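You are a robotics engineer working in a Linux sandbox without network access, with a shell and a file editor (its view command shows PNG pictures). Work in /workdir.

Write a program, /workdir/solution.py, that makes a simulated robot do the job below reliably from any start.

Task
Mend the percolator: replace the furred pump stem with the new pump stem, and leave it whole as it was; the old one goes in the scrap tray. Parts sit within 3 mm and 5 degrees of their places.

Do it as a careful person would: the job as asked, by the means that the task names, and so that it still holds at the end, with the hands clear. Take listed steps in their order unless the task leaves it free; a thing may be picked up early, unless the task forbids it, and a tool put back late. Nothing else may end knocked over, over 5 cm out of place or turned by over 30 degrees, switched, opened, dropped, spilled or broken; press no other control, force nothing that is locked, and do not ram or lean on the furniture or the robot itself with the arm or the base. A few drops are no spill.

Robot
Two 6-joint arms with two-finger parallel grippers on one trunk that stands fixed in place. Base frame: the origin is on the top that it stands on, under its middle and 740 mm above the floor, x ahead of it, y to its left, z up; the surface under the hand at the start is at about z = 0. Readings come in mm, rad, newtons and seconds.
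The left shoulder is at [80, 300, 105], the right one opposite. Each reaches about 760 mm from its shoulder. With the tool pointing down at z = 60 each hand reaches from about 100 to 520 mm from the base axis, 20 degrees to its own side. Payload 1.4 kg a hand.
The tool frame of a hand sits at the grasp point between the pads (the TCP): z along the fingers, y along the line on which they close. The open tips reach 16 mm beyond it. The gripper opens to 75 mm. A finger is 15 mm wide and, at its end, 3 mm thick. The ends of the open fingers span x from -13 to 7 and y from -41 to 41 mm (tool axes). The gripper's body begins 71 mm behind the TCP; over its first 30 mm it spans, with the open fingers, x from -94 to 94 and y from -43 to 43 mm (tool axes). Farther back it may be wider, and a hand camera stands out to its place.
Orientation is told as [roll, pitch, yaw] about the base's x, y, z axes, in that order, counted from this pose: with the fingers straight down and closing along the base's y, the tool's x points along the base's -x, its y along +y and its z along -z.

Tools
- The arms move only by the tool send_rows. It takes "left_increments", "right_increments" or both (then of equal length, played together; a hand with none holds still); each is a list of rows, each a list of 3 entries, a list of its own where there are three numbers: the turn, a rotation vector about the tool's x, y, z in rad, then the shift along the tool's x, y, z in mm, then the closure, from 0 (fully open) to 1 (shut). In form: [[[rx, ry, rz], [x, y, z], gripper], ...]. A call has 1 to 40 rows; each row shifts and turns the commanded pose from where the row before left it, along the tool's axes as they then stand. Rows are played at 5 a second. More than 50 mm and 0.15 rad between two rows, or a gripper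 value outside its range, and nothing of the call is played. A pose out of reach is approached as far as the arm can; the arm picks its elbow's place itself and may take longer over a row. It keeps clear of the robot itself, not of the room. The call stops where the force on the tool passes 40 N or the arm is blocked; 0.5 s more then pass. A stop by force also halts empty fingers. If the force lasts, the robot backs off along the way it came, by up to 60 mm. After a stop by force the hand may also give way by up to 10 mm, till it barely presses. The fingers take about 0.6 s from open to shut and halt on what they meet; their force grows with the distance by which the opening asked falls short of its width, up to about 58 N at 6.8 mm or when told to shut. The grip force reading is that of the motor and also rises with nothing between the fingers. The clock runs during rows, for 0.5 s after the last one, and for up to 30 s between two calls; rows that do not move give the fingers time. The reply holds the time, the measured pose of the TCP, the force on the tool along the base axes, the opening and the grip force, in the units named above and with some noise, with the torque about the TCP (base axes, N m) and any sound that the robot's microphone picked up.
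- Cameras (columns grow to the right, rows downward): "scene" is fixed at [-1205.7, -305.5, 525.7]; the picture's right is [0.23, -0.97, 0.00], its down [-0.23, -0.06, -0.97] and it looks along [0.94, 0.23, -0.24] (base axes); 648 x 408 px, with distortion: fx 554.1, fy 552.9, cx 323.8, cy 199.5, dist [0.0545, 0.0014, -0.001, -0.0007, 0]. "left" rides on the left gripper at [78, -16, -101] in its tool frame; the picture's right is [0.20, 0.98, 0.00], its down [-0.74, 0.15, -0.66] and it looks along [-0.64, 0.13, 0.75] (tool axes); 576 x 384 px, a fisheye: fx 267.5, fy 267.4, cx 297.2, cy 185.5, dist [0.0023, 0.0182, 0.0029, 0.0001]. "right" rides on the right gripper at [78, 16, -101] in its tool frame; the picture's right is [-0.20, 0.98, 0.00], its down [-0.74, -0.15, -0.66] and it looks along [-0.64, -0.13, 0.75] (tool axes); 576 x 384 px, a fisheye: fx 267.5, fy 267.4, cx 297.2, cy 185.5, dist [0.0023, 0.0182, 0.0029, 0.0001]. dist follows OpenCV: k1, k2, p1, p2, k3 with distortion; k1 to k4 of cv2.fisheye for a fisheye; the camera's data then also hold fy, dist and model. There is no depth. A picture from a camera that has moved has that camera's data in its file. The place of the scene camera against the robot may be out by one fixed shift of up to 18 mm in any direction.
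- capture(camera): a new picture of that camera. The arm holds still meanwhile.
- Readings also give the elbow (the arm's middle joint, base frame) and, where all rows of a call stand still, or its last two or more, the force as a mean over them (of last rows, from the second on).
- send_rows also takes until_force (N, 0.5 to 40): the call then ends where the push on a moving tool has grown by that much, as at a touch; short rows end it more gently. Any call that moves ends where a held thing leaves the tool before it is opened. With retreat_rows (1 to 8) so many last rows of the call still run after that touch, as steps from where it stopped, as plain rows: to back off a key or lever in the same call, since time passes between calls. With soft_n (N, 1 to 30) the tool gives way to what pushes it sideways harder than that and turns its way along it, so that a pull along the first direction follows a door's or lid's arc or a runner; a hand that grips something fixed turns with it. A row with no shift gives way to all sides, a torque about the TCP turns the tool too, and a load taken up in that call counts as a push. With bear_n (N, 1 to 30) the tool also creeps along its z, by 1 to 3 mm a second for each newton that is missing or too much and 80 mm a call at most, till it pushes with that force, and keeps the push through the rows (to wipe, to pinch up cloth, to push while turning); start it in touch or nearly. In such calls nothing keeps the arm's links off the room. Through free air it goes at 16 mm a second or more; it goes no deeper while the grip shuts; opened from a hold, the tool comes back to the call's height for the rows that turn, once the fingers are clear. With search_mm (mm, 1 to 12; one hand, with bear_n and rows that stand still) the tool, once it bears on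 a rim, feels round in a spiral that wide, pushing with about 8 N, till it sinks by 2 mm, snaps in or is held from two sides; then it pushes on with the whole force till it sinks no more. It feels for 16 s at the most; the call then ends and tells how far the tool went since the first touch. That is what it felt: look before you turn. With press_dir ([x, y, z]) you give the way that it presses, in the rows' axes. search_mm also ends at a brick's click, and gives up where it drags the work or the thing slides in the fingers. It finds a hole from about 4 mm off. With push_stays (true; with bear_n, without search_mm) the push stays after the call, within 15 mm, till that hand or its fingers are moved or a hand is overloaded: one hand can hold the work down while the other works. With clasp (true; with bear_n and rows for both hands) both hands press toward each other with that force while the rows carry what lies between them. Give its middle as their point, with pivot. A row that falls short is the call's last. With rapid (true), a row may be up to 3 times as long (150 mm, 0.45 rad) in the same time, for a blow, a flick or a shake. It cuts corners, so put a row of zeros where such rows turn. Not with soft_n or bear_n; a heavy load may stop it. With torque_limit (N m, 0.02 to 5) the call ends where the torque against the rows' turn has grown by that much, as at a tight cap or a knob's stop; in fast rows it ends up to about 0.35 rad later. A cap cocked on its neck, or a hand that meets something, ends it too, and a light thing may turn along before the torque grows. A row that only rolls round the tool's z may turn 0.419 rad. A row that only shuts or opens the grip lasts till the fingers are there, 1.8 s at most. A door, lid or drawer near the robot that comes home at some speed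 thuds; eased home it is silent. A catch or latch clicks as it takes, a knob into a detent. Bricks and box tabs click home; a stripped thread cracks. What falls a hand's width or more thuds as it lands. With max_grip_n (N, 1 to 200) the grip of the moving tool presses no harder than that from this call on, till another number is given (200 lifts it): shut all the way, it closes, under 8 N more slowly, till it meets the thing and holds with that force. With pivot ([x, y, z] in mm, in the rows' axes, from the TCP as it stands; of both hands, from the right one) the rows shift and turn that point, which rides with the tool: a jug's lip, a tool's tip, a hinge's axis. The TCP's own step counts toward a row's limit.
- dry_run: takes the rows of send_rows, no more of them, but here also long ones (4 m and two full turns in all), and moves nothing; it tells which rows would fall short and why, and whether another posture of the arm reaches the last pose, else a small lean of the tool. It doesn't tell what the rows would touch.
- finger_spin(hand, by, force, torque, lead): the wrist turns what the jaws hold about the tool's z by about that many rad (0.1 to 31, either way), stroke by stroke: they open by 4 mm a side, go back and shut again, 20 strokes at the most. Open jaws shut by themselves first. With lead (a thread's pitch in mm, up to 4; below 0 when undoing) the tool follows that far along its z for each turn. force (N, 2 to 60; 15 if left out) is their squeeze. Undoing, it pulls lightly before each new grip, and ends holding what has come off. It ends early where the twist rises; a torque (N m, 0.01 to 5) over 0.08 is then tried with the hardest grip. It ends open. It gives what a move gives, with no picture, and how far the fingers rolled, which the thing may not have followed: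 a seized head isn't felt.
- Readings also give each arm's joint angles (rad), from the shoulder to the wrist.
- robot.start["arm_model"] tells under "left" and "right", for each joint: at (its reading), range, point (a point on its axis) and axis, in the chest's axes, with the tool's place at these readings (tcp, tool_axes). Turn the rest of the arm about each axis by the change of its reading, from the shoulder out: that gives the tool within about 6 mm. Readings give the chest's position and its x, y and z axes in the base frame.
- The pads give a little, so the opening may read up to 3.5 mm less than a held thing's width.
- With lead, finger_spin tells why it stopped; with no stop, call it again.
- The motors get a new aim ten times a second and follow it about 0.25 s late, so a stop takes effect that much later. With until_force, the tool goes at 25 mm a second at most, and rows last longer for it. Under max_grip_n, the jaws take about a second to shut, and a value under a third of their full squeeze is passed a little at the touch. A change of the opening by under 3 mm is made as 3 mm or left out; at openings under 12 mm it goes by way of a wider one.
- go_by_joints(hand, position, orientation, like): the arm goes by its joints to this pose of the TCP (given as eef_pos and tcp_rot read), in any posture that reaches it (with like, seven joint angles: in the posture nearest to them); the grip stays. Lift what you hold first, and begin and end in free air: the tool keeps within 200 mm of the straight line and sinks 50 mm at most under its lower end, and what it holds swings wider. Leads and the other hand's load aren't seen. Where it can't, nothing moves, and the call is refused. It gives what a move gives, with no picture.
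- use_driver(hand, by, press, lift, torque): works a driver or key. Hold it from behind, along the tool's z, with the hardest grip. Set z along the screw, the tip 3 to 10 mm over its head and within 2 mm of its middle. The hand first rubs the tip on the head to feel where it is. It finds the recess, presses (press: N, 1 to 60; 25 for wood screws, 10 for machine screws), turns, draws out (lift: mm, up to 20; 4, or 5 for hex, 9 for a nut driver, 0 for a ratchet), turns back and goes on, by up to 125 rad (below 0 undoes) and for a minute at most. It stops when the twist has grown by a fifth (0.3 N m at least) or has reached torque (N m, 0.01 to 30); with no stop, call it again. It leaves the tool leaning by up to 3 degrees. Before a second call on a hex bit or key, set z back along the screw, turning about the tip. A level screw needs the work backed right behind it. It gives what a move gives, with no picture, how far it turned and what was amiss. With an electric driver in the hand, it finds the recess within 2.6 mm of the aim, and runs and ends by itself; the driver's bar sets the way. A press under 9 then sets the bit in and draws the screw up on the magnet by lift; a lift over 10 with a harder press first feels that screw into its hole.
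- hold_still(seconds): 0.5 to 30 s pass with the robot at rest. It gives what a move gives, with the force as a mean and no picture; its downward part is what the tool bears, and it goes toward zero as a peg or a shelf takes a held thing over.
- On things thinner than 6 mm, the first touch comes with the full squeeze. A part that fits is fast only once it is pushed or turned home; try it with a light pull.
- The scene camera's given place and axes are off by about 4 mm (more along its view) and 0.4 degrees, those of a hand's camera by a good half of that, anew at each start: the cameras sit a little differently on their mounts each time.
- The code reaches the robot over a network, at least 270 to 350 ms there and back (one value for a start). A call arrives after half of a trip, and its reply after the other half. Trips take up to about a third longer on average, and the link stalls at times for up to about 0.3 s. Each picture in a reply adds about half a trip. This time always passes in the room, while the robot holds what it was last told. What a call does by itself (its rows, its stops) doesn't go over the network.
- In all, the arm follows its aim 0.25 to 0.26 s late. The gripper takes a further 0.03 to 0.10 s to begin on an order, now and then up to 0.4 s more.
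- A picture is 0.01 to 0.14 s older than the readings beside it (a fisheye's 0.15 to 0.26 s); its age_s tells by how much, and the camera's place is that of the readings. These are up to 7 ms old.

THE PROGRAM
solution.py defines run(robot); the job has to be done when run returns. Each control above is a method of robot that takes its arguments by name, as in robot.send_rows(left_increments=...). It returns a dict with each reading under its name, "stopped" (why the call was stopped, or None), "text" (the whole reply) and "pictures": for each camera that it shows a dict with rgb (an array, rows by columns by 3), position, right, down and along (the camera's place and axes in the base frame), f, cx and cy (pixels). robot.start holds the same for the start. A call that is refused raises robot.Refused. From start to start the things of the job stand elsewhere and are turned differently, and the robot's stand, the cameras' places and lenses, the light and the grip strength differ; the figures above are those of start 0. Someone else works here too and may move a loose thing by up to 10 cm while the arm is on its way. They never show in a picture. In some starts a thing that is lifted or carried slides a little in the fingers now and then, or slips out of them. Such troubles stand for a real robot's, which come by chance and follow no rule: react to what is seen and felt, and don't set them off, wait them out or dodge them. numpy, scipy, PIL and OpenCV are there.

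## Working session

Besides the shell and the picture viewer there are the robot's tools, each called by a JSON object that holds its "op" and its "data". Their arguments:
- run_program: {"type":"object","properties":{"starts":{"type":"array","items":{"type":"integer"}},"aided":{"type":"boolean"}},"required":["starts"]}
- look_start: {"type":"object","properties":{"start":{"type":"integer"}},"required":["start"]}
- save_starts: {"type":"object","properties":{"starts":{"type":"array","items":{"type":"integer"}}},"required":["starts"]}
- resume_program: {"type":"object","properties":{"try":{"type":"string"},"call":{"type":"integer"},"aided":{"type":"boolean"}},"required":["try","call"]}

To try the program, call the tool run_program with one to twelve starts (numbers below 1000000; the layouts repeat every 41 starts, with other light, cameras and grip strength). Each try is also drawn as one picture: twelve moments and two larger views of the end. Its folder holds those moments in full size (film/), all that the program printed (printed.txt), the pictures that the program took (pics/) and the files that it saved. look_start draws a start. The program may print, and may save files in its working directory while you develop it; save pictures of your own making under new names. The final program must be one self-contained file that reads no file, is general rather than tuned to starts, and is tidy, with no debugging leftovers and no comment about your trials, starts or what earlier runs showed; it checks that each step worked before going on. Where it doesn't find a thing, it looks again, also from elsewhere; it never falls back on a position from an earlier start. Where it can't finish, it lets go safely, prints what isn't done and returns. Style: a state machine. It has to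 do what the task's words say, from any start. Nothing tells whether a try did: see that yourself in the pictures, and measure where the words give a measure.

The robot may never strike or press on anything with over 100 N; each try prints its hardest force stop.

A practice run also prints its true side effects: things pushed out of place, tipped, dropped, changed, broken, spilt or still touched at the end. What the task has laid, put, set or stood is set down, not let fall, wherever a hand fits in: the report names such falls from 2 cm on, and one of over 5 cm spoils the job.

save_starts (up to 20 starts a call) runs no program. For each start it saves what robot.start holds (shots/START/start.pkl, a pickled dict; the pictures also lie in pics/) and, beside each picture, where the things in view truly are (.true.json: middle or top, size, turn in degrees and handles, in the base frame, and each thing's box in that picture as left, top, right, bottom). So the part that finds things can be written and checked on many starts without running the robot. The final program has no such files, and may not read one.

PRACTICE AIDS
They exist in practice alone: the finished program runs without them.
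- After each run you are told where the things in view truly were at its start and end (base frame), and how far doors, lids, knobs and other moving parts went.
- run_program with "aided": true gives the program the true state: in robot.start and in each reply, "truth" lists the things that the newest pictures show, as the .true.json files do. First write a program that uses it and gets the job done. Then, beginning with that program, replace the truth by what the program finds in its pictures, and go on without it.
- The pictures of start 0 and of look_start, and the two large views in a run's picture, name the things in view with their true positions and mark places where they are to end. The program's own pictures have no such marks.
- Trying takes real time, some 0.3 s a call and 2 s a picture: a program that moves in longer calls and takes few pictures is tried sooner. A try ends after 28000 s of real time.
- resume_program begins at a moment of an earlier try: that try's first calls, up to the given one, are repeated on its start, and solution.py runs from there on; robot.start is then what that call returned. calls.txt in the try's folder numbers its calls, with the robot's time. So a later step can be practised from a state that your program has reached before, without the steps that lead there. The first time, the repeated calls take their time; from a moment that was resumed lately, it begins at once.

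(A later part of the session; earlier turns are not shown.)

```bash
cd /workdir && cat src/25_shapes.py src/26_parts.py src/30_arm.py
```

```text
class Shape:
    """A turned part: its outline of (radius, height) corners, and which of its edges show in pictures."""

    def __init__(self, outline, rings, sides=()):
        self.outline = np.array(outline, float)
        self.rings, self.sides = np.array(rings, float), np.array(sides, float).reshape(-1, 4)
        self.radius, self.height = self.outline.max(axis=0)

    def edges(self, eye):
        """Points and directions of the edges, as seen from eye (all in the part's frame)."""
        points, directions = [], []
        for r, z in self.rings:
            angles = np.linspace(0, 2 * np.pi, int(14 + 1.3 * r), endpoint=False) + bearing(eye)
            points.append(np.stack([r * np.cos(angles), r * np.sin(angles), np.full(len(angles), z)], axis=1))
            directions.append(np.stack([-np.sin(angles), np.cos(angles), 0 * angles], axis=1))
        for r0, z0, r1, z1 in self.sides:
            r, z = np.linspace((r0, z0), (r1, z1), int(min(z1 - z0, 70) / 3) + 2).T
            slope = (r1 - r0) / (z1 - z0)
            cosine = (r0 + slope * (eye[2] - z0)) / max(np.hypot(eye[0], eye[1]), 1e-6)
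            for side in (-1, 1) if abs(cosine) < 1 else ():
                out = heading(bearing(eye) + side * np.arccos(cosine))
                points.append(r[:, None] * out + z[:, None] * UP)
                directions.append(np.tile(unit(slope * out + UP), (len(r), 1)))
        return np.concatenate(points), np.concatenate(directions)

    def hides(self, points, eye):
        """Which of the points this shape hides from the eye (all in the part's frame)."""
        way = unit(eye[:2] - points[:, :2])
        hidden = np.abs(way[:, 0] * eye[1] - way[:, 1] * eye[0]) < self.radius
        points = points[hidden]
        sight = eye - points
        (r0, z0), (r1, z1) = self.outline[:-1].T, self.outline[1:].T
        r0, r1, z1 = r0 - 0.15, r1 - 0.15, np.where(np.abs(z1 - z0) < 0.01, z0 - 0.01, z1)
        slope = (r1 - r0) / (z1 - z0)
        r, rise = r0 + slope * (points[:, 2:] - z0), slope * sight[:, 2:]
        a = np.sum(sight[:, :2] ** 2, axis=1, keepdims=True) - rise ** 2
        b = np.sum(sight[:, :2] * points[:, :2], axis=1, keepdims=True) - rise * r
        c = np.sum(points[:, :2] ** 2, axis=1, keepdims=True) - r ** 2
        square = b * b - a * c
        share = (np.array([-1, 1])[:, None, None] * np.sqrt(np.abs(square)) - b) / a
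        along = (points[:, 2:] + share * sight[:, 2:] - z0) / (z1 - z0)
        hit = (square > 0) & (along >= 0) & (along <= 1) & (share < 1)
        hidden[hidden] = np.any(hit & (share * np.linalg.norm(sight, axis=1, keepdims=True) > 1.5), axis=(0, 2))
        return hidden


def upright(place):
    return Pose(place, np.eye(3))


def in_view(points, picture, screens):
    """Which of the points lie in the picture, hidden neither by the hand nor by a (shape, pose) of screens."""
    shown = sample(picture.usable, picture.project(points)) > 0.99
    for screen, place in screens:
        shown[shown] = ~screen.hides(place.to_local(points[shown]), place.to_local(picture.camera.p))
    return shown


def visible_edges(shape, pose, picture, screens):
    """Points and directions, in the part's frame, of the edges in view."""
    points, directions = shape.edges(pose.to_local(picture.camera.p))
    shown = in_view(pose.to_world(points), picture, [(shape, pose), *screens])
    return points[shown], directions[shown]


def in_picture(picture, points, directions):
    """Pixels of edge points, and the unit normals of the edges there."""
    pixels = picture.project(points)
    along = unit(picture.project(points + 0.5 * directions) - pixels)
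    return pixels, along[..., ::-1] * [-1, 1]


def edge_strength(picture, pixels, normals):
    """How much more the colour changes across these edges than along them, and whether they are in view."""
    xx, xy, yy, usable = np.moveaxis(sample(picture.slopes, pixels), -1, 0)
    nx, ny = normals[..., 0], normals[..., 1]
    across = np.maximum(nx * nx * xx + 2 * nx * ny * xy + ny * ny * yy, 0)
    return np.maximum(np.sqrt(across) - np.sqrt(np.maximum(xx + yy - across, 0)), 0), usable > 0.99


def likeness(shape, poses, pictures, screens=(), thin=1):
    """How well the pictures show the shape at each of these poses, which lie close together."""
    places, axes = np.array([t.p for t in poses]), np.array([t.R for t in poses])
    total, count = np.zeros((2, len(poses)))
    for picture in pictures:
        points, directions = visible_edges(shape, poses[len(poses) // 2], picture, screens)
        if len(points):
            strength, usable = edge_strength(picture, *in_picture(
                picture, places[:, None] + points[::thin] @ axes.transpose(0, 2, 1),
                directions[::thin] @ axes.transpose(0, 2, 1)))
            total += np.sum(usable * strength / (strength + 4), axis=1)
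            count += usable.sum(axis=1)
    return total / (count + 10)


def match_edges(shape, pose, picture, screens, reach):
    """Edge points in the part's frame, with the pixels and normals of the picture's edges nearest to them."""
    points, directions = visible_edges(shape, pose, picture, screens)
    pixels, normals = in_picture(picture, pose.to_world(points), directions @ pose.R.T)
    offsets = np.arange(-reach - 0.5, reach + 0.6, 0.5)
    if not len(points):
        return points, pixels, normals, np.zeros(0)
    strength, usable = edge_strength(picture, pixels[:, None] + offsets[:, None] * normals[:, None], normals[:, None])
    inner = strength[:, 1:-1]
    peaks = (inner >= strength[:, :-2]) & (inner > strength[:, 2:]) & usable[:, :-2] & usable[:, 2:]
    worth = peaks * inner / (inner + 4) * np.exp(-0.5 * (offsets[1:-1] / reach) ** 2)
    rows, best = np.arange(len(points)), worth.argmax(axis=1)
    before, peak, after = (strength[rows, best + i] for i in range(3))
    offset = offsets[best + 1] + 0.25 * (after - before) / np.maximum(2 * peak - before - after, 1e-6)
    weight = np.where(worth[rows, best] > 0, peak / (peak + 4), 0) * (peak > 1.2)
    return points, pixels + np.where(weight > 0, offset, 0)[:, None] * normals, normals, weight


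def fit_shape(shape, guess, pictures, screens=(), spread=(5, 5, 3, 0.002, 0.002), reaches=(3, 2, 1.5, 1.5), prior=None):
    """The pose near guess at which the shape's edges fit the pictures, and the share of them that do.

    spread tells how far the place (mm) and the lean (rad) may well be from prior, or else from guess.
    """
    prior = prior or guess

    def pose_of(x):
        return Pose(prior.p + x[:3], turn([x[3], x[4], 0]) @ prior.R)

    def residuals(x):
        pose = pose_of(x)
        return np.concatenate([np.sum((picture.project(pose.to_world(points)) - pixels) * normals, axis=1) * weight
                               for picture, (points, pixels, normals, weight) in zip(pictures, matches)])[:, None]

    x = np.concatenate([guess.p - prior.p, np.cross(prior.R[:, 2], guess.R[:, 2])[:2]])
    for reach in reaches:
        matches = [match_edges(shape, pose_of(x), picture, screens, reach) for picture in pictures]
        x = robust_fit(residuals, x, 0, spread, 0.25 * reach, 3)
    weights = np.concatenate([match[3] for match in matches])
    fitting = (weights > 0) & (np.abs(residuals(x)[:, 0]) < weights)
    return pose_of(x), float(fitting.sum() / (len(weights) + 5))


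def span(reach, step):
    """Values from -reach to reach, with 0 in the middle."""
    count = int(round(reach / step))
    return step * np.arange(-count, count + 1)


def best_fit(shape, poses, pictures, screens, spread, prior, tries=4):
    """Fits the shape from the likeliest few of these poses; returns the best pose and its share of fitting edges."""
    scores = likeness(shape, poses, pictures, screens, thin=2)
    marks = np.array([np.concatenate([pose.p, 40 * pose.R[:, 2]]) for pose in poses])
    fits = []
    for _ in range(tries):
        best = int(np.argmax(scores))
        fits.append(fit_shape(shape, poses[best], pictures, screens, spread, prior=prior))
        scores[np.linalg.norm(marks - marks[best], axis=1) < 2.0] = -1
    return max(fits, key=lambda fit: likeness(shape, [fit[0]], pictures, screens)[0])


def fit_standing(shape, guess, pictures, screens=(), across=6.0, height=4.0, lean=0.003):
    """Fits a shape that stands within so many mm of guess."""
    poses = [guess.shifted([x, y, z]) for x in span(across, 1.0) for y in span(across, 1.0) for z in span(height, 1.3)]
    return best_fit(shape, poses, pictures, screens, (across, across, max(height / 2, 0.05), lean, lean), guess)


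def fit_held(shape, guess, picture, pivot):
    """Fits a shape that may have slid down between the fingers and turned about the point pivot."""
    across = picture.tool.R[:, 1]
    level = unit(np.cross(across, UP))
    turned = [Pose(pivot, turn(across * angle)) * guess.shifted(-pivot) for angle in span(0.21, 0.03)]
    fits = []
    for slide in (0, 9, 18):
        poses = [pose.shifted(x * level + (z - slide) * UP) for pose in turned for x in span(5, 1.0) for z in span(5, 1.0)]
        pose, share = best_fit(shape, poses, [picture], (), (4, 4, 4, 0.05, 0.05), guess.shifted(-slide * UP), tries=5)
        fits.append((share * likeness(shape, [pose], [picture])[0] * (1 - 0.005 * slide), pose, share))
    return max(fits, key=lambda fit: fit[0])[1:]
POT = Shape(outline=[(0, 0), (57, 0), (52.3, 124), (49.2, 124), (53, 4), (0, 4)], rings=[(52.4, 122.4), (49.2, 124)])
LID = Shape(outline=[(0, 0), (49, 0), (49, 6), (53.7, 6), (53.7, 7), (35, 15), (14, 20), (14.5, 40), (11, 46), (0, 47)],
            rings=[(53.7, 7), (11.1, 45.3)], sides=[(14.3, 22, 14.5, 38)])
SPREADER = Shape(outline=[(0, 0), (43.2, 0), (43.2, 1), (10.2, 6), (10.2, 14.2), (0, 14.2)],
                 rings=[(43.2, 1), (10.1, 14), (3.9, 14)], sides=[(10.1, 8, 10.1, 13.5)])
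BASKET = Shape(outline=[(0, 0), (43.1, 0), (43.1, 38.2), (42.1, 39.2), (40.3, 39.2), (40.3, 2.7), (6.8, 2.7),
                        (6.8, 38.7), (0, 39)],
               rings=[(43.1, 38.4), (40.1, 39), (6.9, 38.7), (3.8, 39), (43.1, 1), (40.1, 2.7)],
               sides=[(6.8, 8, 6.8, 37), (43.1, 4, 43.1, 36)])
STEM = Shape(outline=[(0, 0), (30, 0), (30, 2.5), (18, 9), (3.5, 13), (3.5, 53), (8, 53), (8, 55), (3.5, 55),
                      (3.5, 136.3), (0, 136.3)],
             rings=[(30.1, 2.5), (8, 53.7), (3.2, 136.3)], sides=[(3.5, 15, 3.5, 50), (3.5, 73, 3.5, 134)])
SPRING = Shape(outline=[(0, 0), (6.8, 0), (6.8, 16), (0, 16)], rings=[(6.5, 15.5)], sides=[(7, 1, 7, 15)])

# Middle lines of the pot's handle and spout (mm from its axis towards the handle, height).
HANDLE = np.array([(66, 112), (76, 112), (87, 112), (94, 107), (98, 101), (98, 90), (97, 80), (96, 70), (96, 59),
                   (95, 48), (91, 42), (85, 37), (76, 35), (67, 34)], float)
SPOUT = np.linspace((-58, 65), (-87, 118), 8)
TRAY_SIZE = (200.0, 110.0, 28.0)
TRAY_FLOOR = 4.0
HANDLE_OPENING = 44.0
class Trouble(Exception):
    """A step didn't come off."""


class Moved(Trouble):
    """A thing isn't where it was last seen."""


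class Slipped(Trouble):
    """The held part is gone."""


class Arm:
    """One arm with its camera. Poses are true ones, save those named read."""

    def __init__(self, robot, side):
        self.robot, self.side = robot, side
        start = robot.start
        chest = Pose(start["chest position"], orthonormal(np.transpose(start["chest axes"])))
        self.chain = Chain(start["arm_model"][side], chest)
        self.base = self.chain.base
        self.inward = -np.sign(self.base[1])
        self.take_readings(start)
        self.read_mount = self.read_pose.inverse() * Picture(start["pictures"][side]).read_pose
        self.mount = self.read_mount
        self.command = self.read_pose
        self.lag = np.zeros(3)
        self.aim = self.pose
        self.closure = 0.0
        self.heard = ""
        self.rest = self.posed(-60, 220, 220, 22)

    def take_readings(self, reply):
        def reading(name):
            return np.array(reply[f"{self.side}_{name}"], float)
        self.read_pose = Pose(reading("eef_pos"),
                              Rotation.from_euler("xyz", reading("tcp_rot")).as_matrix() @ FINGERS_DOWN)
        self.q = reading("joint angles")[Chain.JOINTS]
        self.force = reading("contact_force")
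        self.width, self.squeeze = float(reading("width")), float(reading("grip_force"))

    @property
    def pose(self):
        return self.chain.true_pose(self.read_pose, self.q)

    def spot(self, angle, radius, z):
        """A point so many degrees inward from straight ahead of the arm's base."""
        return at_height(self.base + radius * heading(self.inward * np.radians(angle)), z)

    def posed(self, angle, radius, z, pitch, swing=0, roll=0):
        """The pose at that spot; swing and roll are degrees inward."""
        point = self.spot(angle, radius, z)
        return Pose(point, pointing(self.outward(point) + self.inward * np.radians(swing), pitch, self.inward * roll))

    def outward(self, point):
        return bearing(point - self.base)

    def look(self):
        picture = Picture(self.robot.capture(camera=self.side)["pictures"][self.side])
        picture.q, picture.arm = self.q, self
        self.locate(picture)
        picture.mask_own_hand(self.width)
        return picture

    def locate(self, picture):
        picture.tool = self.chain.true_pose(picture.read_pose * self.read_mount.inverse(), picture.q)
        picture.camera = picture.tool * self.mount

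    def commands_for(self, poses):
        p, R, _, _ = self.chain.frames(self.chain.solve(poses)[0])
        return [Pose(place + self.lag, axes) for place, axes in zip(p, R)]

    def rows_for(self, commands):
        steps = [a.inverse() * b for a, b in zip([self.command] + commands, commands)]
        return [[turn_of(step.R).tolist(), step.p.tolist(), self.closure] for step in steps]

    def play(self, commands, **options):
        """Sends one call of rows and keeps track of the commanded pose."""
        reply = self.robot.send_rows(**{f"{self.side}_increments": self.rows_for(commands)}, **options)
        self.take_readings(reply)
        if "on the row's line" in reply["text"]:
            self.command = nearest_along([self.command] + commands, self.read_pose.p)
        elif reply["stopped"] or "out of reach" in reply["text"] or "now the measured" in reply["text"]:
            self.command, self.lag = self.read_pose, np.zeros(3)
        else:
            self.command = commands[-1]
        self.heard += "".join(line for line in reply["text"].splitlines() if line.startswith("heard"))
        if "left the tool" in reply["text"]:
            self.aim = self.pose
            raise Slipped(f"something slipped from the {self.side} hand")
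        return reply

    def move(self, *goals, step=25.0, **options):
        """Goes through the goals on straight lines. Returns the last reply."""
        commands = [self.command]
        for command in self.commands_for(in_steps([self.aim, *goals], step)):
            commands += in_steps([commands[-1], command], 45.0, 0.14)
        for i in range(1, len(commands), 40):
            reply = self.play(commands[i:i + 40], **options)
            if reply["stopped"]:
                break
        self.aim = goals[-1] if self.command is commands[-1] else self.pose
        return reply

    def settle(self, tolerance=0.6):
        """Takes out what the soft joints leave of the way to the aim; for use in free air."""
        for share in (0.9, 0.6, 0.6, 0.6):
            miss = self.aim.p - self.pose.p
            if not tolerance < length(miss) < 12:
                break
            self.lag = self.lag + share * miss
            self.move(self.aim)

    def feel(self, goal, force, step, slack=0.0):
        """Goes to the goal until something bears against the hand. Returns how far it stays from there.

        The joints' friction can feel like a touch, so a stop farther off than slack has to come twice.
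        """
        short = np.inf
        while self.move(goal, step=step, until_force=force)["stopped"]:
            self.aim = Pose(self.pose.p, goal.R)
            before, short = short, length(goal.p - self.pose.p)
            if short < slack or before - short < 1.5:
                return short
        return 0.0

    def grip(self, opening, force=None):
        """Opens to so many mm, or with 0 shuts with that force."""
        self.closure = 1 - opening / 75
        options = {} if force is None else {"max_grip_n": force}
        return self.play([self.command] * (2 if force is None else 4), **options)


def in_steps(poses, step, angle=0.1):
    """The poses after the first, with more between them where they lie far apart."""
    result = []
    for a, b in zip(poses, poses[1:]):
        count = int(max(1, np.ceil(length(b.p - a.p) / step), np.ceil(a.angle_to(b) / angle)))
        result += [a.towards(b, i / count) for i in range(1, count)] + [b]
    return result


def nearest_along(poses, point):
    """The pose on the way through the poses that is nearest to the point."""
    shares = [np.dot(point - a.p, b.p - a.p) / max(length(b.p - a.p) ** 2, 1e-9) for a, b in zip(poses, poses[1:])]
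    return min((a.towards(b, np.clip(share, 0, 1)) for a, b, share in zip(poses, poses[1:], shares)),
               key=lambda pose: length(pose.p - point))
```

```bash
cd /workdir && cat src/40_room.py src/45_search.py src/50_bench.py
```

```text
def surface_points(profile, spacing=6.0):
    """Points on the surface that a line of (radius, height) corners sweeps round the z axis."""
    points = []
    for a, b in zip(profile, profile[1:]):
        for r, z in np.linspace(a, b, int(np.hypot(b[0] - a[0], b[1] - a[1]) / spacing) + 2):
            angles = np.linspace(0, 2 * np.pi, int(2 * np.pi * r / spacing) + 1, endpoint=False)
            points.append(np.stack([r * np.cos(angles), r * np.sin(angles), np.full(len(angles), z)], axis=1))
    return np.concatenate(points)


def arm_balls(arm, q, width):
    """Middles (for each row of joint angles) and radii of balls that cover an arm, the fingers first."""
    p, R, joints, _ = arm.chain.frames(q)
    fingers = [FINGER_BALLS * [1, side, 1, 1] + [0, side * width / 2, 0, 0] for side in (-1, 1)]
    hand = np.concatenate(fingers + [HAND_BALLS])
    shares = np.linspace(0, 1, 7)[:, None]
    links = [joints[:, j, None] + shares * (joints[:, j + 1] - joints[:, j])[:, None] for j in (1, 2)]
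    middles = np.concatenate([p[:, None] + hand[:, :3] @ R.transpose(0, 2, 1), joints[:, 4:5], *links], axis=1)
    return middles + arm.chain.shift, np.concatenate([hand[:, 3], np.full(15, 38.0)])


class Space:
    """Tells how freely an arm, and what it holds, passes between the things round it."""

    WIDE = 25.0  # mm of clearance that need no bettering

    def __init__(self, arm, width, other, other_pose, points, near=(), held=None):
        """points are obstacles; near are those that the fingers and the held thing may touch."""
        self.arm, self.width, self.held = arm, width, held
        self.far_tree = cKDTree(points)
        self.near_tree = cKDTree(near) if len(near) else None
        q = other.chain.solve([other_pose])[0]
        middles, self.other_radii = arm_balls(other, q + other.chain.slack(q), other.width)
        self.other_middles = middles[0]

    def margins(self, poses):
        """The clearance in mm and the room of the joints in rad at each pose."""
        chain = self.arm.chain
        q, room = chain.solve(poses)
        middles, radii = arm_balls(self.arm, q + chain.slack(q), self.width)
        body = np.arange(len(radii)) >= 2 * len(FINGER_BALLS)
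        clear = self.gaps(self.far_tree, middles, radii)
        clear = np.minimum(clear, (middles[:, body, 2] - radii[body]).min(axis=1))
        if self.near_tree is not None:
            clear = np.minimum(clear, self.gaps(self.near_tree, middles[:, body], radii[body]))
        camera = 2 * len(FINGER_BALLS) + len(HAND_BALLS) - 1
        own = np.linalg.norm(middles[:, camera, None] - middles[:, -14:], axis=2).min(axis=1) - radii[camera] - 38
        clear = np.minimum(clear, own + 6)
        if self.held is not None:
            points = np.array([pose.to_world(self.held) for pose in poses])
            clear = np.minimum(clear, self.gaps(self.far_tree, points, np.zeros(len(self.held))))
            middles = np.concatenate([middles, points[:, ::4]], axis=1)
            radii = np.concatenate([radii, np.full(len(self.held[::4]), 5.0)])
        apart = np.linalg.norm(middles[:, :, None] - self.other_middles, axis=3) - radii[:, None] - self.other_radii
        return np.minimum(clear, apart.min(axis=(1, 2)) - 8), room

    @staticmethod
    def gaps(tree, middles, radii):
        return (np.minimum(tree.query(middles, distance_upper_bound=80)[0], 80) - radii).min(axis=1)

    def ease(self, choices):
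        """For each list of poses, the least clearance, lessened where a joint is near its end."""
        clear, room = self.margins([pose for poses in choices for pose in poses])
        ease = np.minimum(np.minimum(clear, self.WIDE), np.where(room > 0.03, room * 150, -50))
        return np.array([part.min() for part in np.split(ease, np.cumsum([len(c) for c in choices])[:-1])])

    def arc(self, a, b):
        """Poses from a to b, swinging round the arm's base."""
        base = self.arm.base
        angles = [self.arm.outward(a.p), self.arm.outward(b.p)]
        ends = [Pose(turn([0, 0, -angle]) @ (end.p - base), turn([0, 0, -angle]) @ end.R)
                for angle, end in zip(angles, (a, b))]
        way = length(ends[1].p - ends[0].p) + abs(angles[1] - angles[0]) * max(ends[0].p[0], ends[1].p[0])
        count = int(max(1, np.ceil(way / 22), np.ceil(a.angle_to(b) / 0.1)))
        return [Pose(base, turn([0, 0, angles[0] + share * (angles[1] - angles[0])])) * ends[0].towards(ends[1], share)
                for share in np.arange(1, count) / count] + [b]

    def detours(self, start, goal):
        """Corners of ways from start to goal."""
        yield [goal]
        lowest = max(start.p[2], goal.p[2])
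        for z in [lowest] + [z for z in range(80, 380, 30) if z > lowest + 10]:
            tops = [Pose(at_height(end.p, z), end.R) for end in (start, goal)]
            yield [*tops, goal]
            yield [Pose(at_height(start.p, z), goal.R if self.held is None else start.R), goal]
            for radius in (190, 250, 320, 400):
                moved = []
                for top in tops:
                    angle = self.arm.outward(top.p)
                    swing = bearing(-top.R[:, 0] * [1, 1, 0] + top.R[:, 2] * [1, 1, 0])
                    axes = pointing(angle, max(20, z / 8)) if self.held is None else turn([0, 0, angle - swing]) @ top.R
                    moved.append(Pose(at_height(self.arm.base + radius * heading(angle), z), axes))
                yield [*moved, goal]
                yield [tops[0], *moved, tops[1], goal]
                yield [tops[0].towards(start, 0.6), *moved, tops[1].towards(goal, 0.6), goal]

    def route(self, start, goal):
        """Poses along the shortest way that is clear, or else along the clearest."""
        def way_length(corners):
            return sum(length(b.p - a.p) + 40 * a.angle_to(b) for a, b in zip([start] + corners, corners))

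        at_ends = np.minimum(self.margins([start, goal])[0], self.WIDE) - 2
        best, best_lack = None, np.inf
        for corners in sorted(self.detours(start, goal), key=way_length):
            poses = [pose for a, b in zip([start] + corners, corners) for pose in self.arc(a, b)]
            clear, room = self.margins(poses)
            places = np.array([pose.p for pose in poses])
            from_ends = np.linalg.norm(places[:, None] - [start.p, goal.p], axis=2)
            wanted = np.minimum((at_ends + 0.15 * from_ends).min(axis=1), self.WIDE - 3)
            lack = np.max(wanted - clear)
            if room.min() > 0.02 and np.all(clear > np.minimum(wanted, 6)) and lack < best_lack:
                best, best_lack = poses, lack
                if lack <= 0:
                    break
        if best is None:
            raise Trouble(f"the {self.arm.side} arm has no clear way")
        return best


def box_points(pose, size, spacing=10.0):
    """Points on the top of a box that stands at pose."""
    x, y = np.meshgrid(span(size[0] / 2, spacing), span(size[1] / 2, spacing))
    return pose.to_world(np.stack([x.ravel(), y.ravel(), np.full(x.size, size[2])], axis=1))
class Chart:
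    """A square grid on the table."""

    def __init__(self, centre, reach, cell):
        self.cell = cell
        x, y = np.meshgrid(centre[0] + span(reach, cell), centre[1] + span(reach, cell), indexing="ij")
        self.points = np.stack([x, y, 0 * x], axis=-1)

    def stencil(self, reach):
        """Offsets of the cells round a cell."""
        return np.meshgrid(span(reach, self.cell), span(reach, self.cell), indexing="ij")

    def peaks(self, score, count, apart):
        """The places with the highest scores, at least so many mm apart."""
        score, places = score.copy(), []
        for _ in range(count):
            places.append(self.points[np.unravel_index(np.argmax(score), score.shape)])
            score[np.linalg.norm(self.points - places[-1], axis=-1) < apart] = -np.inf
        return places


def spread_over(values, stencil):
    """For each cell, the sum of the values round it, weighted by the stencil."""
    return cv2.filter2D(values.astype(np.float32), -1, stencil.astype(np.float32), borderType=cv2.BORDER_CONSTANT)


def ring_evidence(chart, picture, screens, radius, z):
    """For each cell, how much of a level ring round it shows as an edge, and how much is in view."""
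    pixels = picture.project(chart.points + z * UP)
    xx, xy, yy, _ = np.moveaxis(sample(picture.slopes, pixels), -1, 0)
    u, v = np.gradient(pixels, axis=(0, 1))

    def product(a, b):
        return (a[..., 0] * b[..., 0] * xx + a[..., 1] * b[..., 1] * yy
                + (a[..., 0] * b[..., 1] + a[..., 1] * b[..., 0]) * xy)

    uu, uv, vv = product(u, u), product(u, v), product(v, v)
    sharpness = np.abs(u[..., 0] * v[..., 1] - u[..., 1] * v[..., 0]) / chart.cell ** 2
    usable = in_view(chart.points + z * UP, picture, screens) * np.minimum(sharpness / 0.25, 1)
    strength = np.sqrt(xx + yy)
    weight = usable * strength / (strength + 4) / (uu + vv + 1e-6)
    x, y = chart.stencil(radius + 5)
    ring = np.exp(-0.5 * ((np.hypot(x, y) - radius) / 1.5) ** 2)
    ring, angle = ring / ring.sum(), 2 * np.arctan2(y, x)
    edge = spread_over(weight * (uu - vv), ring * np.cos(angle)) + spread_over(weight * 2 * uv, ring * np.sin(angle))
    return cv2.dilate(edge, np.ones((3, 3), np.uint8)), spread_over(usable, ring)


def best_views(shape, pose, pictures, screens, count):
    """The pictures that show most of a shape's edges, and from nearest."""
    worth = np.array([len(visible_edges(shape, pose, picture, screens)[0]) ** 2 / length(picture.camera.p - pose.p)
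                      for picture in pictures])
    return [pictures[i] for i in np.argsort(-worth)[:count] if worth[i] > 0.4 * worth.max()]


def search_standing(shape, heights, centre, reach, pictures, screens=(), taken=()):
    """Seeks a shape that stands at one of the heights within reach of centre, clear of the (shape, pose) taken.

    Returns its pose, the share of its edges that the pictures show, and a worth by which finds compare.
    """
    def free(points):
        gaps = [np.linalg.norm(points[..., :2] - pose.p[:2], axis=-1) - other.radius for other, pose in taken]
        return np.min([np.inf + points[..., 0], *gaps], axis=0) > shape.radius - 15

    chart = Chart(centre, reach, 2.0)
    radius, height = shape.rings[0]
    found = [(upright(at_height(centre, heights[0])), 0.0, 0.0)]
    for z in heights:
        edge, seen = np.sum([ring_evidence(chart, picture, screens, radius, z + height) for picture in pictures], axis=0)
        for place in [centre, *chart.peaks(np.where(free(chart.points), edge / (seen + 0.5), -1), 6, 12)]:
            guess = upright(at_height(place, z))
            views = best_views(shape, guess, pictures, screens, 3)
            fits = [fit_standing(shape, guess, [picture], screens, height=2.6) for picture in views]
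            if fits and free(fits[0][0].p):
                share = np.mean([share for _, share in fits])
                worth = np.mean([likeness(shape, [pose], [picture], screens)[0] for (pose, _), picture in zip(fits, views)])
                found.append((upright(np.median([pose.p for pose, _ in fits], axis=0)), share, share * worth))
    return max(found, key=lambda fit: fit[2])


def sighting_error(shape, pose, pictures, screens):
    """How far from pose the pictures show a shape, or None where they don't show it well."""
    views = [picture for picture in best_views(shape, pose, pictures, screens, 5) if length(picture.camera.p - pose.p) < 450]
    fits = [fit_standing(shape, pose, [picture], screens, across=13, height=12) for picture in views]
    errors = [fit.p - pose.p for fit, share in fits if share > 0.62]
    return np.median(errors, axis=0) if errors else None


def find_handle(pot_pose, pictures, angles):
    """The one of these bearings at which the pot's dark handle stands out, and how dark it is there."""
    directions = np.array([heading(angle) for angle in angles])
    points = pot_pose.p + HANDLE[:, :1] * directions[:, None] + HANDLE[:, 1:] * UP
    total, count = np.zeros((2, len(angles)))
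    for picture in pictures:
        shown = in_view(points, picture, [(POT, pot_pose)])
        dark = np.clip((90 - sample(picture.tones, picture.project(points)).max(axis=-1)) / 25, 0, 1)
        total, count = total + np.sum(dark * shown, axis=1), count + shown.sum(axis=1)
    score = total / (count + len(HANDLE) / 2)
    top = score > 0.8 * score.max() - 1e-9
    best = angles[np.argmax(score)]
    off = wrap(angles - best)
    top &= np.abs(off) < 0.25
    return best + np.average(off[top], weights=score[top] + 1e-9), score.max()


def looks_red(points, picture):
    return sample(picture.hues, picture.project(points))[..., 0] > 0.55


def tray_shows(pose, picture, screens):
    """Whether the picture shows the middle of the tray's floor at this pose."""
    points = box_points(pose, (TRAY_SIZE[0] - 60, TRAY_SIZE[1] - 30, TRAY_FLOOR), 5.0)
    shown = in_view(points, picture, screens)
    return shown.mean() > 0.5 and looks_red(points[shown], picture).mean() > 0.85


def find_tray(centre, reach, pictures, screens):
    """The pose of the red tray, and the share of it that looks red."""
    chart = Chart(centre, reach + TRAY_SIZE[0] / 2, 4.0)
    red, seen = np.zeros((2,) + chart.points.shape[:2])
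    for picture in pictures:
        points = chart.points + TRAY_SIZE[2] / 2 * UP
        weight = in_view(points, picture, screens) * (400 / np.linalg.norm(points - picture.camera.p, axis=-1)) ** 3
        red, seen = red + weight * looks_red(points, picture), seen + weight
    votes = (2 * red - seen) / (seen + 0.02)
    x, y = chart.stencil(0.7 * TRAY_SIZE[0])
    found = []
    for angle in np.radians(np.arange(0, 180, 4)):
        along, across = x * np.cos(angle) + y * np.sin(angle), y * np.cos(angle) - x * np.sin(angle)
        outside = np.maximum(np.abs(along) - TRAY_SIZE[0] / 2, np.abs(across) - TRAY_SIZE[1] / 2)
        inside = outside < 0
        score = spread_over(votes, (inside - 1.0 * (outside < 25) * ~inside) / inside.sum())
        best = np.unravel_index(np.argmax(score), score.shape)
        found.append((score[best], Pose(chart.points[best], turn([0, 0, angle])), inside / inside.sum(), best))
    _, pose, inside, best = max(found, key=lambda fit: fit[0])
    return pose, float(spread_over(votes > 0, inside)[best])


def bare_table(chart, pictures, screens):
    """Which cells show the bare table, or lie under one of the screens."""
    points = chart.points.reshape(-1, 3)
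    hues, weights = [], []
    for picture in pictures:
        hues.append(sample(picture.hues, picture.project(points)))
        weights.append(in_view(points, picture, screens) * (400 / np.linalg.norm(points - picture.camera.p, axis=1)) ** 2)
    hues, weights = np.array(hues), np.array(weights)
    like_table = np.zeros(weights.shape, bool)
    for arm in {picture.arm for picture in pictures}:
        own = np.array([picture.arm is arm for picture in pictures])
        table_hue = np.median(hues[own][weights[own] > 1], axis=0)
        like_table[own] = np.linalg.norm(hues[own] - table_hue, axis=-1) < max(0.1, 0.55 * length(table_hue))
    bare = np.sum(like_table * weights, axis=0) > 0.35 * weights.sum(axis=0) + 0.02
    for shape, pose in screens:
        bare |= np.linalg.norm(points - at_height(pose.p, 0), axis=1) < shape.radius + 12
    return bare.reshape(chart.points.shape[:2])


def feature_cloud(pictures, features):
    """Places of the features that are seen from well apart and lie in clusters."""
    view, track, rays = features
    origins = np.array([picture.camera.p for picture in pictures])[view]
    rays = (np.array([picture.camera.R for picture in pictures])[view] @ rays[:, :, None])[:, :, 0]
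    points = triangulate(origins, rays, track)
    views = np.bincount(track)
    error = np.bincount(track, np.linalg.norm(unit(points[track] - origins) - rays, axis=1)) / views
    mean_ray = np.stack([np.bincount(track, rays[:, i]) / views for i in range(3)], axis=1)
    points = points[(error < 0.005) & (np.linalg.norm(mean_ray, axis=1) < np.cos(0.06))]
    return points[cKDTree(points).query_ball_point(points, 45, return_length=True) >= 3]
class Part:
    """A thing of the job, how the fingers take it, and where it was last seen.

    width: the fingers' opening on it; floor: how high over its base their tips come;
    pad: how far beyond the TCP its axis crosses the fingers; seat: how high over its host's base it belongs.
    """

    def __init__(self, name, shape, width=0.0, floor=0.0, pad=0.0, force=0.0, pitch=30.0, seat=0.0):
        self.name, self.shape, self.seat = name, shape, seat
        self.width, self.floor, self.pad, self.force, self.pitch = width, floor, pad, force, pitch
        self.opening = width + 24
        self.surface = surface_points(shape.outline)
        self.host = None
        self.place = None
        self.shifts = 0  # how often it was moved only to have it handier
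        self.astray = False  # on its host, but not in its seat

    @property
    def pose(self):
        return self.place if self.host is None else self.host.pose * upright(self.seat * UP)

    @property
    def hosts(self):
        return [] if self.host is None else [self.host, *self.host.hosts]

    @property
    def root(self):
        return [self, *self.hosts][-1]

    def grasp(self, base, yaw, pitch):
        """The tool's pose on this part where it stands at base."""
        axes = pointing(yaw, pitch)
        lowest = min((axes @ corner)[2] for corner in ([6, 0, 16], [-4, 0, 16]))
        return Pose(base - at_height(axes @ [-1, 0, self.pad], lowest - self.floor), axes)


class Bench:
    """What is known of the things on the table, and the room between them."""

    def __init__(self, arms):
        self.arms = arms
        self.pot = Part("pot", POT)
        self.lid = Part("lid", LID, width=28.8, floor=24, pad=7, force=40, pitch=25, seat=119)
        self.spreader = Part("spreader plate", SPREADER, width=19.8, floor=6, pad=12, force=25, seat=111)
        self.basket = Part("basket", BASKET, width=12.6, floor=22, pad=8, force=30, seat=71)
        self.spring = Part("spring", SPRING, width=13.0, floor=2.5, pad=11, force=15, pitch=35, seat=55)
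        self.old, self.new = (Part(name, STEM, width=6.0, floor=106, pad=4, force=35, seat=4)
                              for name in ("furred stem", "new stem"))
        self.parts = [self.pot, self.lid, self.spreader, self.basket, self.spring, self.old, self.new]
        self.lid.host = self.old.host = self.pot
        self.spreader.host = self.basket.host = self.spring.host = self.old
        self.assembly = [(self.spring, self.new), (self.new, self.pot), (self.basket, self.new),
                         (self.spreader, self.new), (self.lid, self.pot)]
        self.handle_bearing = 0.0
        self.tray = None
        self.fixtures = np.concatenate([surface_points(POLE, 10.0)] + [
            box_points(upright(arm.base - [20, 0, 0]), BASE_PLATE) for arm in arms])
        self.chart = Chart([200, 0], 750, 8.0)
        self.free_radius = None

    def other(self, arm):
        return self.arms[self.arms[0] is arm]

    def with_riders(self, part):
        return [other for other in self.parts if other is part or part in other.hosts]

    def known(self, without=()):
        return [part for part in self.parts if part not in without and part.root.place is not None]

    def screens(self, without=()):
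        return [(part.shape, part.pose) for part in self.known(without)]

    def top(self, part, without=()):
        """The height of a part with all that sits on it."""
        return max(rider.pose.p[2] + rider.shape.height for rider in self.with_riders(part) if rider not in without)

    def in_tray(self, part):
        return part.host is None and np.all(np.abs(self.tray.to_local(part.pose.p)[:2]) < np.array(TRAY_SIZE[:2]) / 2 - 25)

    def waiting(self):
        """The parts that have yet to go into their seats, each with its host."""
        return [(part, host) for part, host in self.assembly if part.host is not host or part.astray]

    def undone(self):
        lines = [f"the {part.name} isn't seated on the {host.name}" for part, host in self.waiting()]
        return lines + ["the furred stem isn't in the scrap tray"] * (not self.in_tray(self.old))

    def bar_points(self, line):
        """Points round the pot's handle or spout."""
        middles = self.pot.pose.p + line[:, :1] * heading(self.handle_bearing) + line[:, 1:] * UP
        return (middles[:, None] + 7.5 * np.vstack([np.eye(3), -np.eye(3)])).reshape(-1, 3)

    def points(self, parts, handle=True):
        clouds = [np.zeros((0, 3))] + [part.pose.to_world(part.surface) for part in parts]
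        if self.pot in parts:
            clouds += [self.bar_points(SPOUT)] + [self.bar_points(HANDLE)] * handle
        return np.concatenate(clouds)

    def obstacles(self, without=(), handle=True):
        clouds = [self.fixtures, self.points(self.known(without), handle)]
        return np.concatenate(clouds + ([box_points(self.tray, TRAY_SIZE)] if self.tray else []))

    def space(self, arm, width=75.0, near=(), gone=(), held=None, other_pose=None):
        """The room for an arm, whose fingers may touch the parts near; the parts gone are out of the way."""
        other = self.other(arm)
        near = [part for part in near if part not in gone]
        return Space(arm, width, other, other_pose or other.aim, self.obstacles([*near, *gone]), self.points(near), held)

    def map_table(self, pictures, cloud):
        """Notes where the table is bare. Where it isn't, all is taken to be as tall as the feature points near by."""
        bare = bare_table(self.chart, pictures, self.screens())
        bare |= ~ndimage.binary_opening(~bare, np.ones((3, 3)))
        self.free_radius = ndimage.distance_transform_edt(bare) * self.chart.cell
        known = self.obstacles()
        cloud = cloud[(cloud[:, 2] > 12) & (cloud[:, 2] < 300) & (cKDTree(known).query(cloud)[0] > 25)]
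        cells = self.chart.points[::2, ::2][~bare[::2, ::2]]
        clouds = [self.fixtures, cloud]
        for cell in cells[cKDTree(known[:, :2]).query(cells[:, :2])[0] > 35]:
            apart = np.linalg.norm(cloud[:, :2] - cell[:2], axis=1)
            if np.sum(apart < 130) >= 4:
                top = np.percentile(cloud[apart < 220, 2], 95) + 45
                clouds.append(cell + np.arange(top, 0, -22)[:, None] * UP)
        self.fixtures = np.concatenate(clouds)

    def free_spots(self, part, arm):
        """Places on the table in easy reach of the arm, where the part is in the way of nothing."""
        spots = np.array([arm.spot(angle, radius, 0) for angle in range(-60, 91, 8) for radius in (275, 310, 345, 380)])
        cells = np.round((spots - self.chart.points[0, 0]) / self.chart.cell).astype(int)
        room = self.free_radius[cells[:, 0], cells[:, 1]] - 10
        lanes = [other.pose.p + back * unit(arm.base - other.pose.p)
                 for other in self.known([part]) if other.host is None for back in range(0, 171, 10)]
        room = np.minimum(room, cKDTree(np.array(lanes)[:, :2]).query(spots[:, :2])[0] - 35)
        room = np.minimum(room, cKDTree(self.obstacles(self.with_riders(part))[:, :2]).query(spots[:, :2])[0] - 15)
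        return spots[room > part.shape.radius + 20]

    def block(self, spot):
        """Notes that something unseen is in the way at a spot on the table."""
        self.fixtures = np.concatenate([self.fixtures, surface_points([(20, 0), (20, 20)], 10.0) + spot])


def view_poses(space, point, near_pitch, screens):
    """Poses above all things from which the camera of the space's arm shows the point, the best first."""
    arm, poses, costs = space.arm, [], []
    for pitch, z, swing, ahead in itertools.product(range(0, 61, 10), (185, 215, 245), (0, -30, 30, -60, 60), (18, 11, 25)):
        yaw = arm.outward(point) + np.radians(swing)
        eye = pointing(yaw, pitch) @ arm.mount.p
        rise = z + eye[2] - point[2]
        if z > point[2] + 50:
            away = rise * np.tan(np.radians(pitch + ahead))
            poses.append(Pose(at_height(point - away * heading(yaw) - eye, z), pointing(yaw, pitch)))
            costs.append(0.04 * np.hypot(away, rise) + 0.1 * abs(swing) + 0.1 * abs(pitch - near_pitch)
                         + 1.5 * abs(ahead - 18) + 0.3 * max(point[2] + 75 - z, 0))
    ease = space.ease([[pose] for pose in poses])
    around = point + 25 * np.array([heading(angle) for angle in np.arange(6) * np.pi / 3])
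    screened = []
    for i in np.argsort(costs - ease):
        eye = (poses[i] * arm.mount).p
        if ease[i] > 8:
            hidden = max([shape.hides(at.to_local(around), at.to_local(eye)).sum() for shape, at in screens], default=0)
            if hidden < 2:
                yield poses[i]
            else:
                screened.append((hidden, len(screened), poses[i]))
    yield from (pose for _, _, pose in sorted(screened))
```

```bash
cd /workdir && cat src/55_plan.py
```

```text
class Move:
    """An arm's errand: a part goes onto a host, or to a spot on the table or in the tray.

    The hand keeps its pitch; the swings turn it from straight outward where it takes and gives the part.
    """

    def __init__(self, arm, part, pitch, take_swing, give_swing=0.0, host=None, spot=None):
        self.arm, self.part, self.host, self.spot = arm, part, host, spot
        self.pitch, self.take_swing, self.give_swing = pitch, take_swing, give_swing
        self.brace = None  # where the other hand holds the pot meanwhile

    def grasp(self, base):
        return self.part.grasp(base, self.arm.outward(base) + self.take_swing, self.pitch)


class Planner:
    """Chooses the next move, and how to make it with the most room."""

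    PITCHES = np.arange(10, 71, 5)
    SWINGS = np.radians([0, -15, 15, -30, 30, -45, 45, -60, 60])
    LEAST_EASE = 6.0
    HANDY = 12.0

    def __init__(self, bench):
        self.bench = bench

    def lift(self, part, base, host):
        """How far a part at base has to rise to be clear of its host."""
        bench = self.bench
        if host is None:
            return 35.0
        return max(bench.top(host.root, bench.with_riders(part)) + 12 - base[2], 35.0)

    def ways(self, arm, part, base, host):
        """For each pitch, the merit of the best swing of a hand on the part at base, and that swing."""
        bench = self.bench
        near = [] if host is None else bench.with_riders(host.root)
        space = bench.space(arm, part.opening, near, bench.with_riders(part), other_pose=bench.other(arm).rest)
        lift = self.lift(part, base, host) * UP
        grasps = [part.grasp(base, arm.outward(base) + swing, pitch) for pitch in self.PITCHES for swing in self.SWINGS]
        ease = space.ease([[grasp, grasp.shifted(lift / 2), grasp.shifted(1.1 * lift + 10 * UP)] for grasp in grasps])
        ease = ease.reshape(len(self.PITCHES), -1)
        usable = (ease > self.LEAST_EASE) & (self.PITCHES[:, None] <= (70 if host is None else 50))
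        merit = np.where(usable, ease - 8 * np.abs(self.SWINGS), -np.inf)
        return merit.max(axis=1) - 0.15 * np.abs(self.PITCHES - part.pitch), self.SWINGS[merit.argmax(axis=1)]

    def direct(self, part, host=None, spot=None):
        """The best move of a part onto its host or to a spot, or None."""
        base = spot if host is None else host.pose.p + part.seat * UP
        moves = []
        for arm in self.bench.arms:
            (take, take_swing), (give, give_swing) = (self.ways(arm, part, part.pose.p, part.host),
                                                      self.ways(arm, part, base, host))
            i = np.argmax(take + give)
            moves.append((take[i] + give[i], Move(arm, part, self.PITCHES[i], take_swing[i], give_swing[i], host, spot)))
        merit, move = max(moves, key=lambda entry: entry[0])
        return move if merit > -np.inf else None

    def handiness(self, arm, part, spots):
        """How easily the arm works on the part at each of these spots."""
        bench = self.bench
        holds = [(part, 0), (part, 40)] + [(bench.spring, 55), (bench.spring, 170)] * (part.shape is STEM)
        space = bench.space(arm, 75.0, gone=bench.with_riders(part), other_pose=bench.other(arm).rest)
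        return space.ease([[held.grasp(spot + z * UP, arm.outward(spot), held.pitch) for held, z in holds]
                           for spot in spots])

    def to_table(self, part, user, wish, carriers, taken=None):
        """The best move of a part to a spot near wish that is handy for the arm user, or None.

        taken is the move that the part is already held for.
        """
        bench, moves = self.bench, []
        spots = bench.free_spots(part, user)
        if not len(spots):
            return None
        handiness = self.handiness(user, part, spots)
        worth = handiness - 20 * (handiness < self.HANDY) - 0.04 * np.linalg.norm(spots - wish, axis=1)
        for arm in carriers:
            if taken is None:
                take, swings = self.ways(arm, part, part.pose.p, part.host)
            else:
                take, swings = np.where(self.PITCHES == taken.pitch, 0, -np.inf), 0 * self.PITCHES
            space = bench.space(arm, part.opening, gone=bench.with_riders(part), other_pose=bench.other(arm).rest)
            for i in np.argsort(-take)[:min(5, np.isfinite(take).sum())]:
                grasps = [part.grasp(spot, arm.outward(spot), self.PITCHES[i]) for spot in spots]
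                ease = space.ease([[grasp, grasp.shifted(50 * UP)] for grasp in grasps])
                merit = np.where(ease > self.LEAST_EASE, take[i] + ease + worth, -np.inf)
                moves.append((merit.max(), Move(arm, part, self.PITCHES[i], swings[i], spot=spots[merit.argmax()])))
        merit, move = max(moves, key=lambda entry: entry[0], default=(-np.inf, None))
        return move if merit > -np.inf else None

    def worker(self):
        """The arm that best reaches into the pot."""
        bench = self.bench
        base = bench.pot.pose.p + bench.old.seat * UP
        return max(bench.arms, key=lambda arm: self.ways(arm, bench.old, base, bench.pot)[0].max()
                   - 8 * np.dot(heading(bench.handle_bearing), unit(arm.base - base)))

    def aside(self, part, users, carriers=None, taken=None):
        """A move that puts a part on the table: stems towards the tray, the rest out of the way."""
        for user in users:
            wish = at_height(self.bench.tray.p, 0) if part.shape is STEM else user.spot(-40, 280, 0)
            move = self.to_table(part, user, wish, carriers or self.bench.arms, taken)
            if move is not None:
                return move
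        raise Trouble(f"there is no way to put the {part.name} aside")

    def again(self, move):
        """The move anew with its part in the hand: onto the host if that can still be reached, else aside."""
        merits, swings = self.ways(move.arm, move.part, move.host.pose.p + move.part.seat * UP, move.host)
        same = self.PITCHES == move.pitch
        if merits[same] == -np.inf:
            return self.aside(move.part, [move.arm], [move.arm], move)
        move.give_swing = swings[same][0]
        return move

    def opening(self, users):
        """A move that takes the lid off, and leaves the other hand room on the handle."""
        bench = self.bench
        for arm in users:
            try:
                move = self.aside(bench.lid, users, [arm])
                move.brace = self.handle_grasp(bench.other(arm), move.grasp(bench.lid.pose.p))
                return move
            except Trouble:
                continue
        raise Trouble("there is no room for one hand on the lid and one on the handle")

    def next_move(self):
        """The next move of the job, or None when it is done."""
        bench = self.bench
        worker = self.worker()
        users = [worker, bench.other(worker)]
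        waiting = bench.waiting()
        if waiting and bench.lid.host is bench.pot:
            return self.opening(users)
        if bench.old.host is bench.pot:
            return self.aside(next(part for part in (bench.spreader, bench.basket, bench.old) if part.host), users)
        for part, host in waiting:
            if part is bench.spring:
                for stem in (part.root, host.root):
                    if stem.shape is STEM and stem.shifts < 1 and self.handiness(worker, stem, [stem.pose.p]) < self.HANDY:
                        stem.shifts += 1
                        return self.aside(stem, users)
            return self.direct(part, host) or self.aside(part if part.root is bench.pot else part.root, users)
        if not bench.in_tray(bench.old):
            users.sort(key=lambda arm: length(arm.base - bench.tray.p))
            return self.direct(bench.old, spot=at_height(bench.tray.p, TRAY_FLOOR)) or self.aside(bench.old, users)
        return None

    def handle_grasp(self, arm, other_pose):
        """The arm's best pose on the pot's handle, while the other arm is at other_pose."""
        bench = self.bench
        other = bench.other(arm)
        space = Space(arm, HANDLE_OPENING, other, other_pose, bench.obstacles(handle=False), bench.bar_points(HANDLE))
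        grasps, costs = [], []
        for z, pitch, swing in itertools.product((75, 90), range(20, 71, 10), range(-90, 91, 15)):
            axes = pointing(bench.handle_bearing + np.pi + np.radians(swing), pitch)
            grasps.append(Pose(bench.pot.pose.p + 97.5 * heading(bench.handle_bearing) + z * UP - 5 * axes[:, 2], axes))
            costs.append(0.08 * abs(swing) + 0.05 * abs(pitch - 50))
        ease = space.ease([[grasp, grasp.shifted(-45 * grasp.R[:, 2])] for grasp in grasps])
        if ease.max() < 3:
            raise Trouble("there is no room for a hand on the pot's handle")
        return grasps[np.argmax(np.where(ease >= 3, ease - costs, -np.inf))]
```

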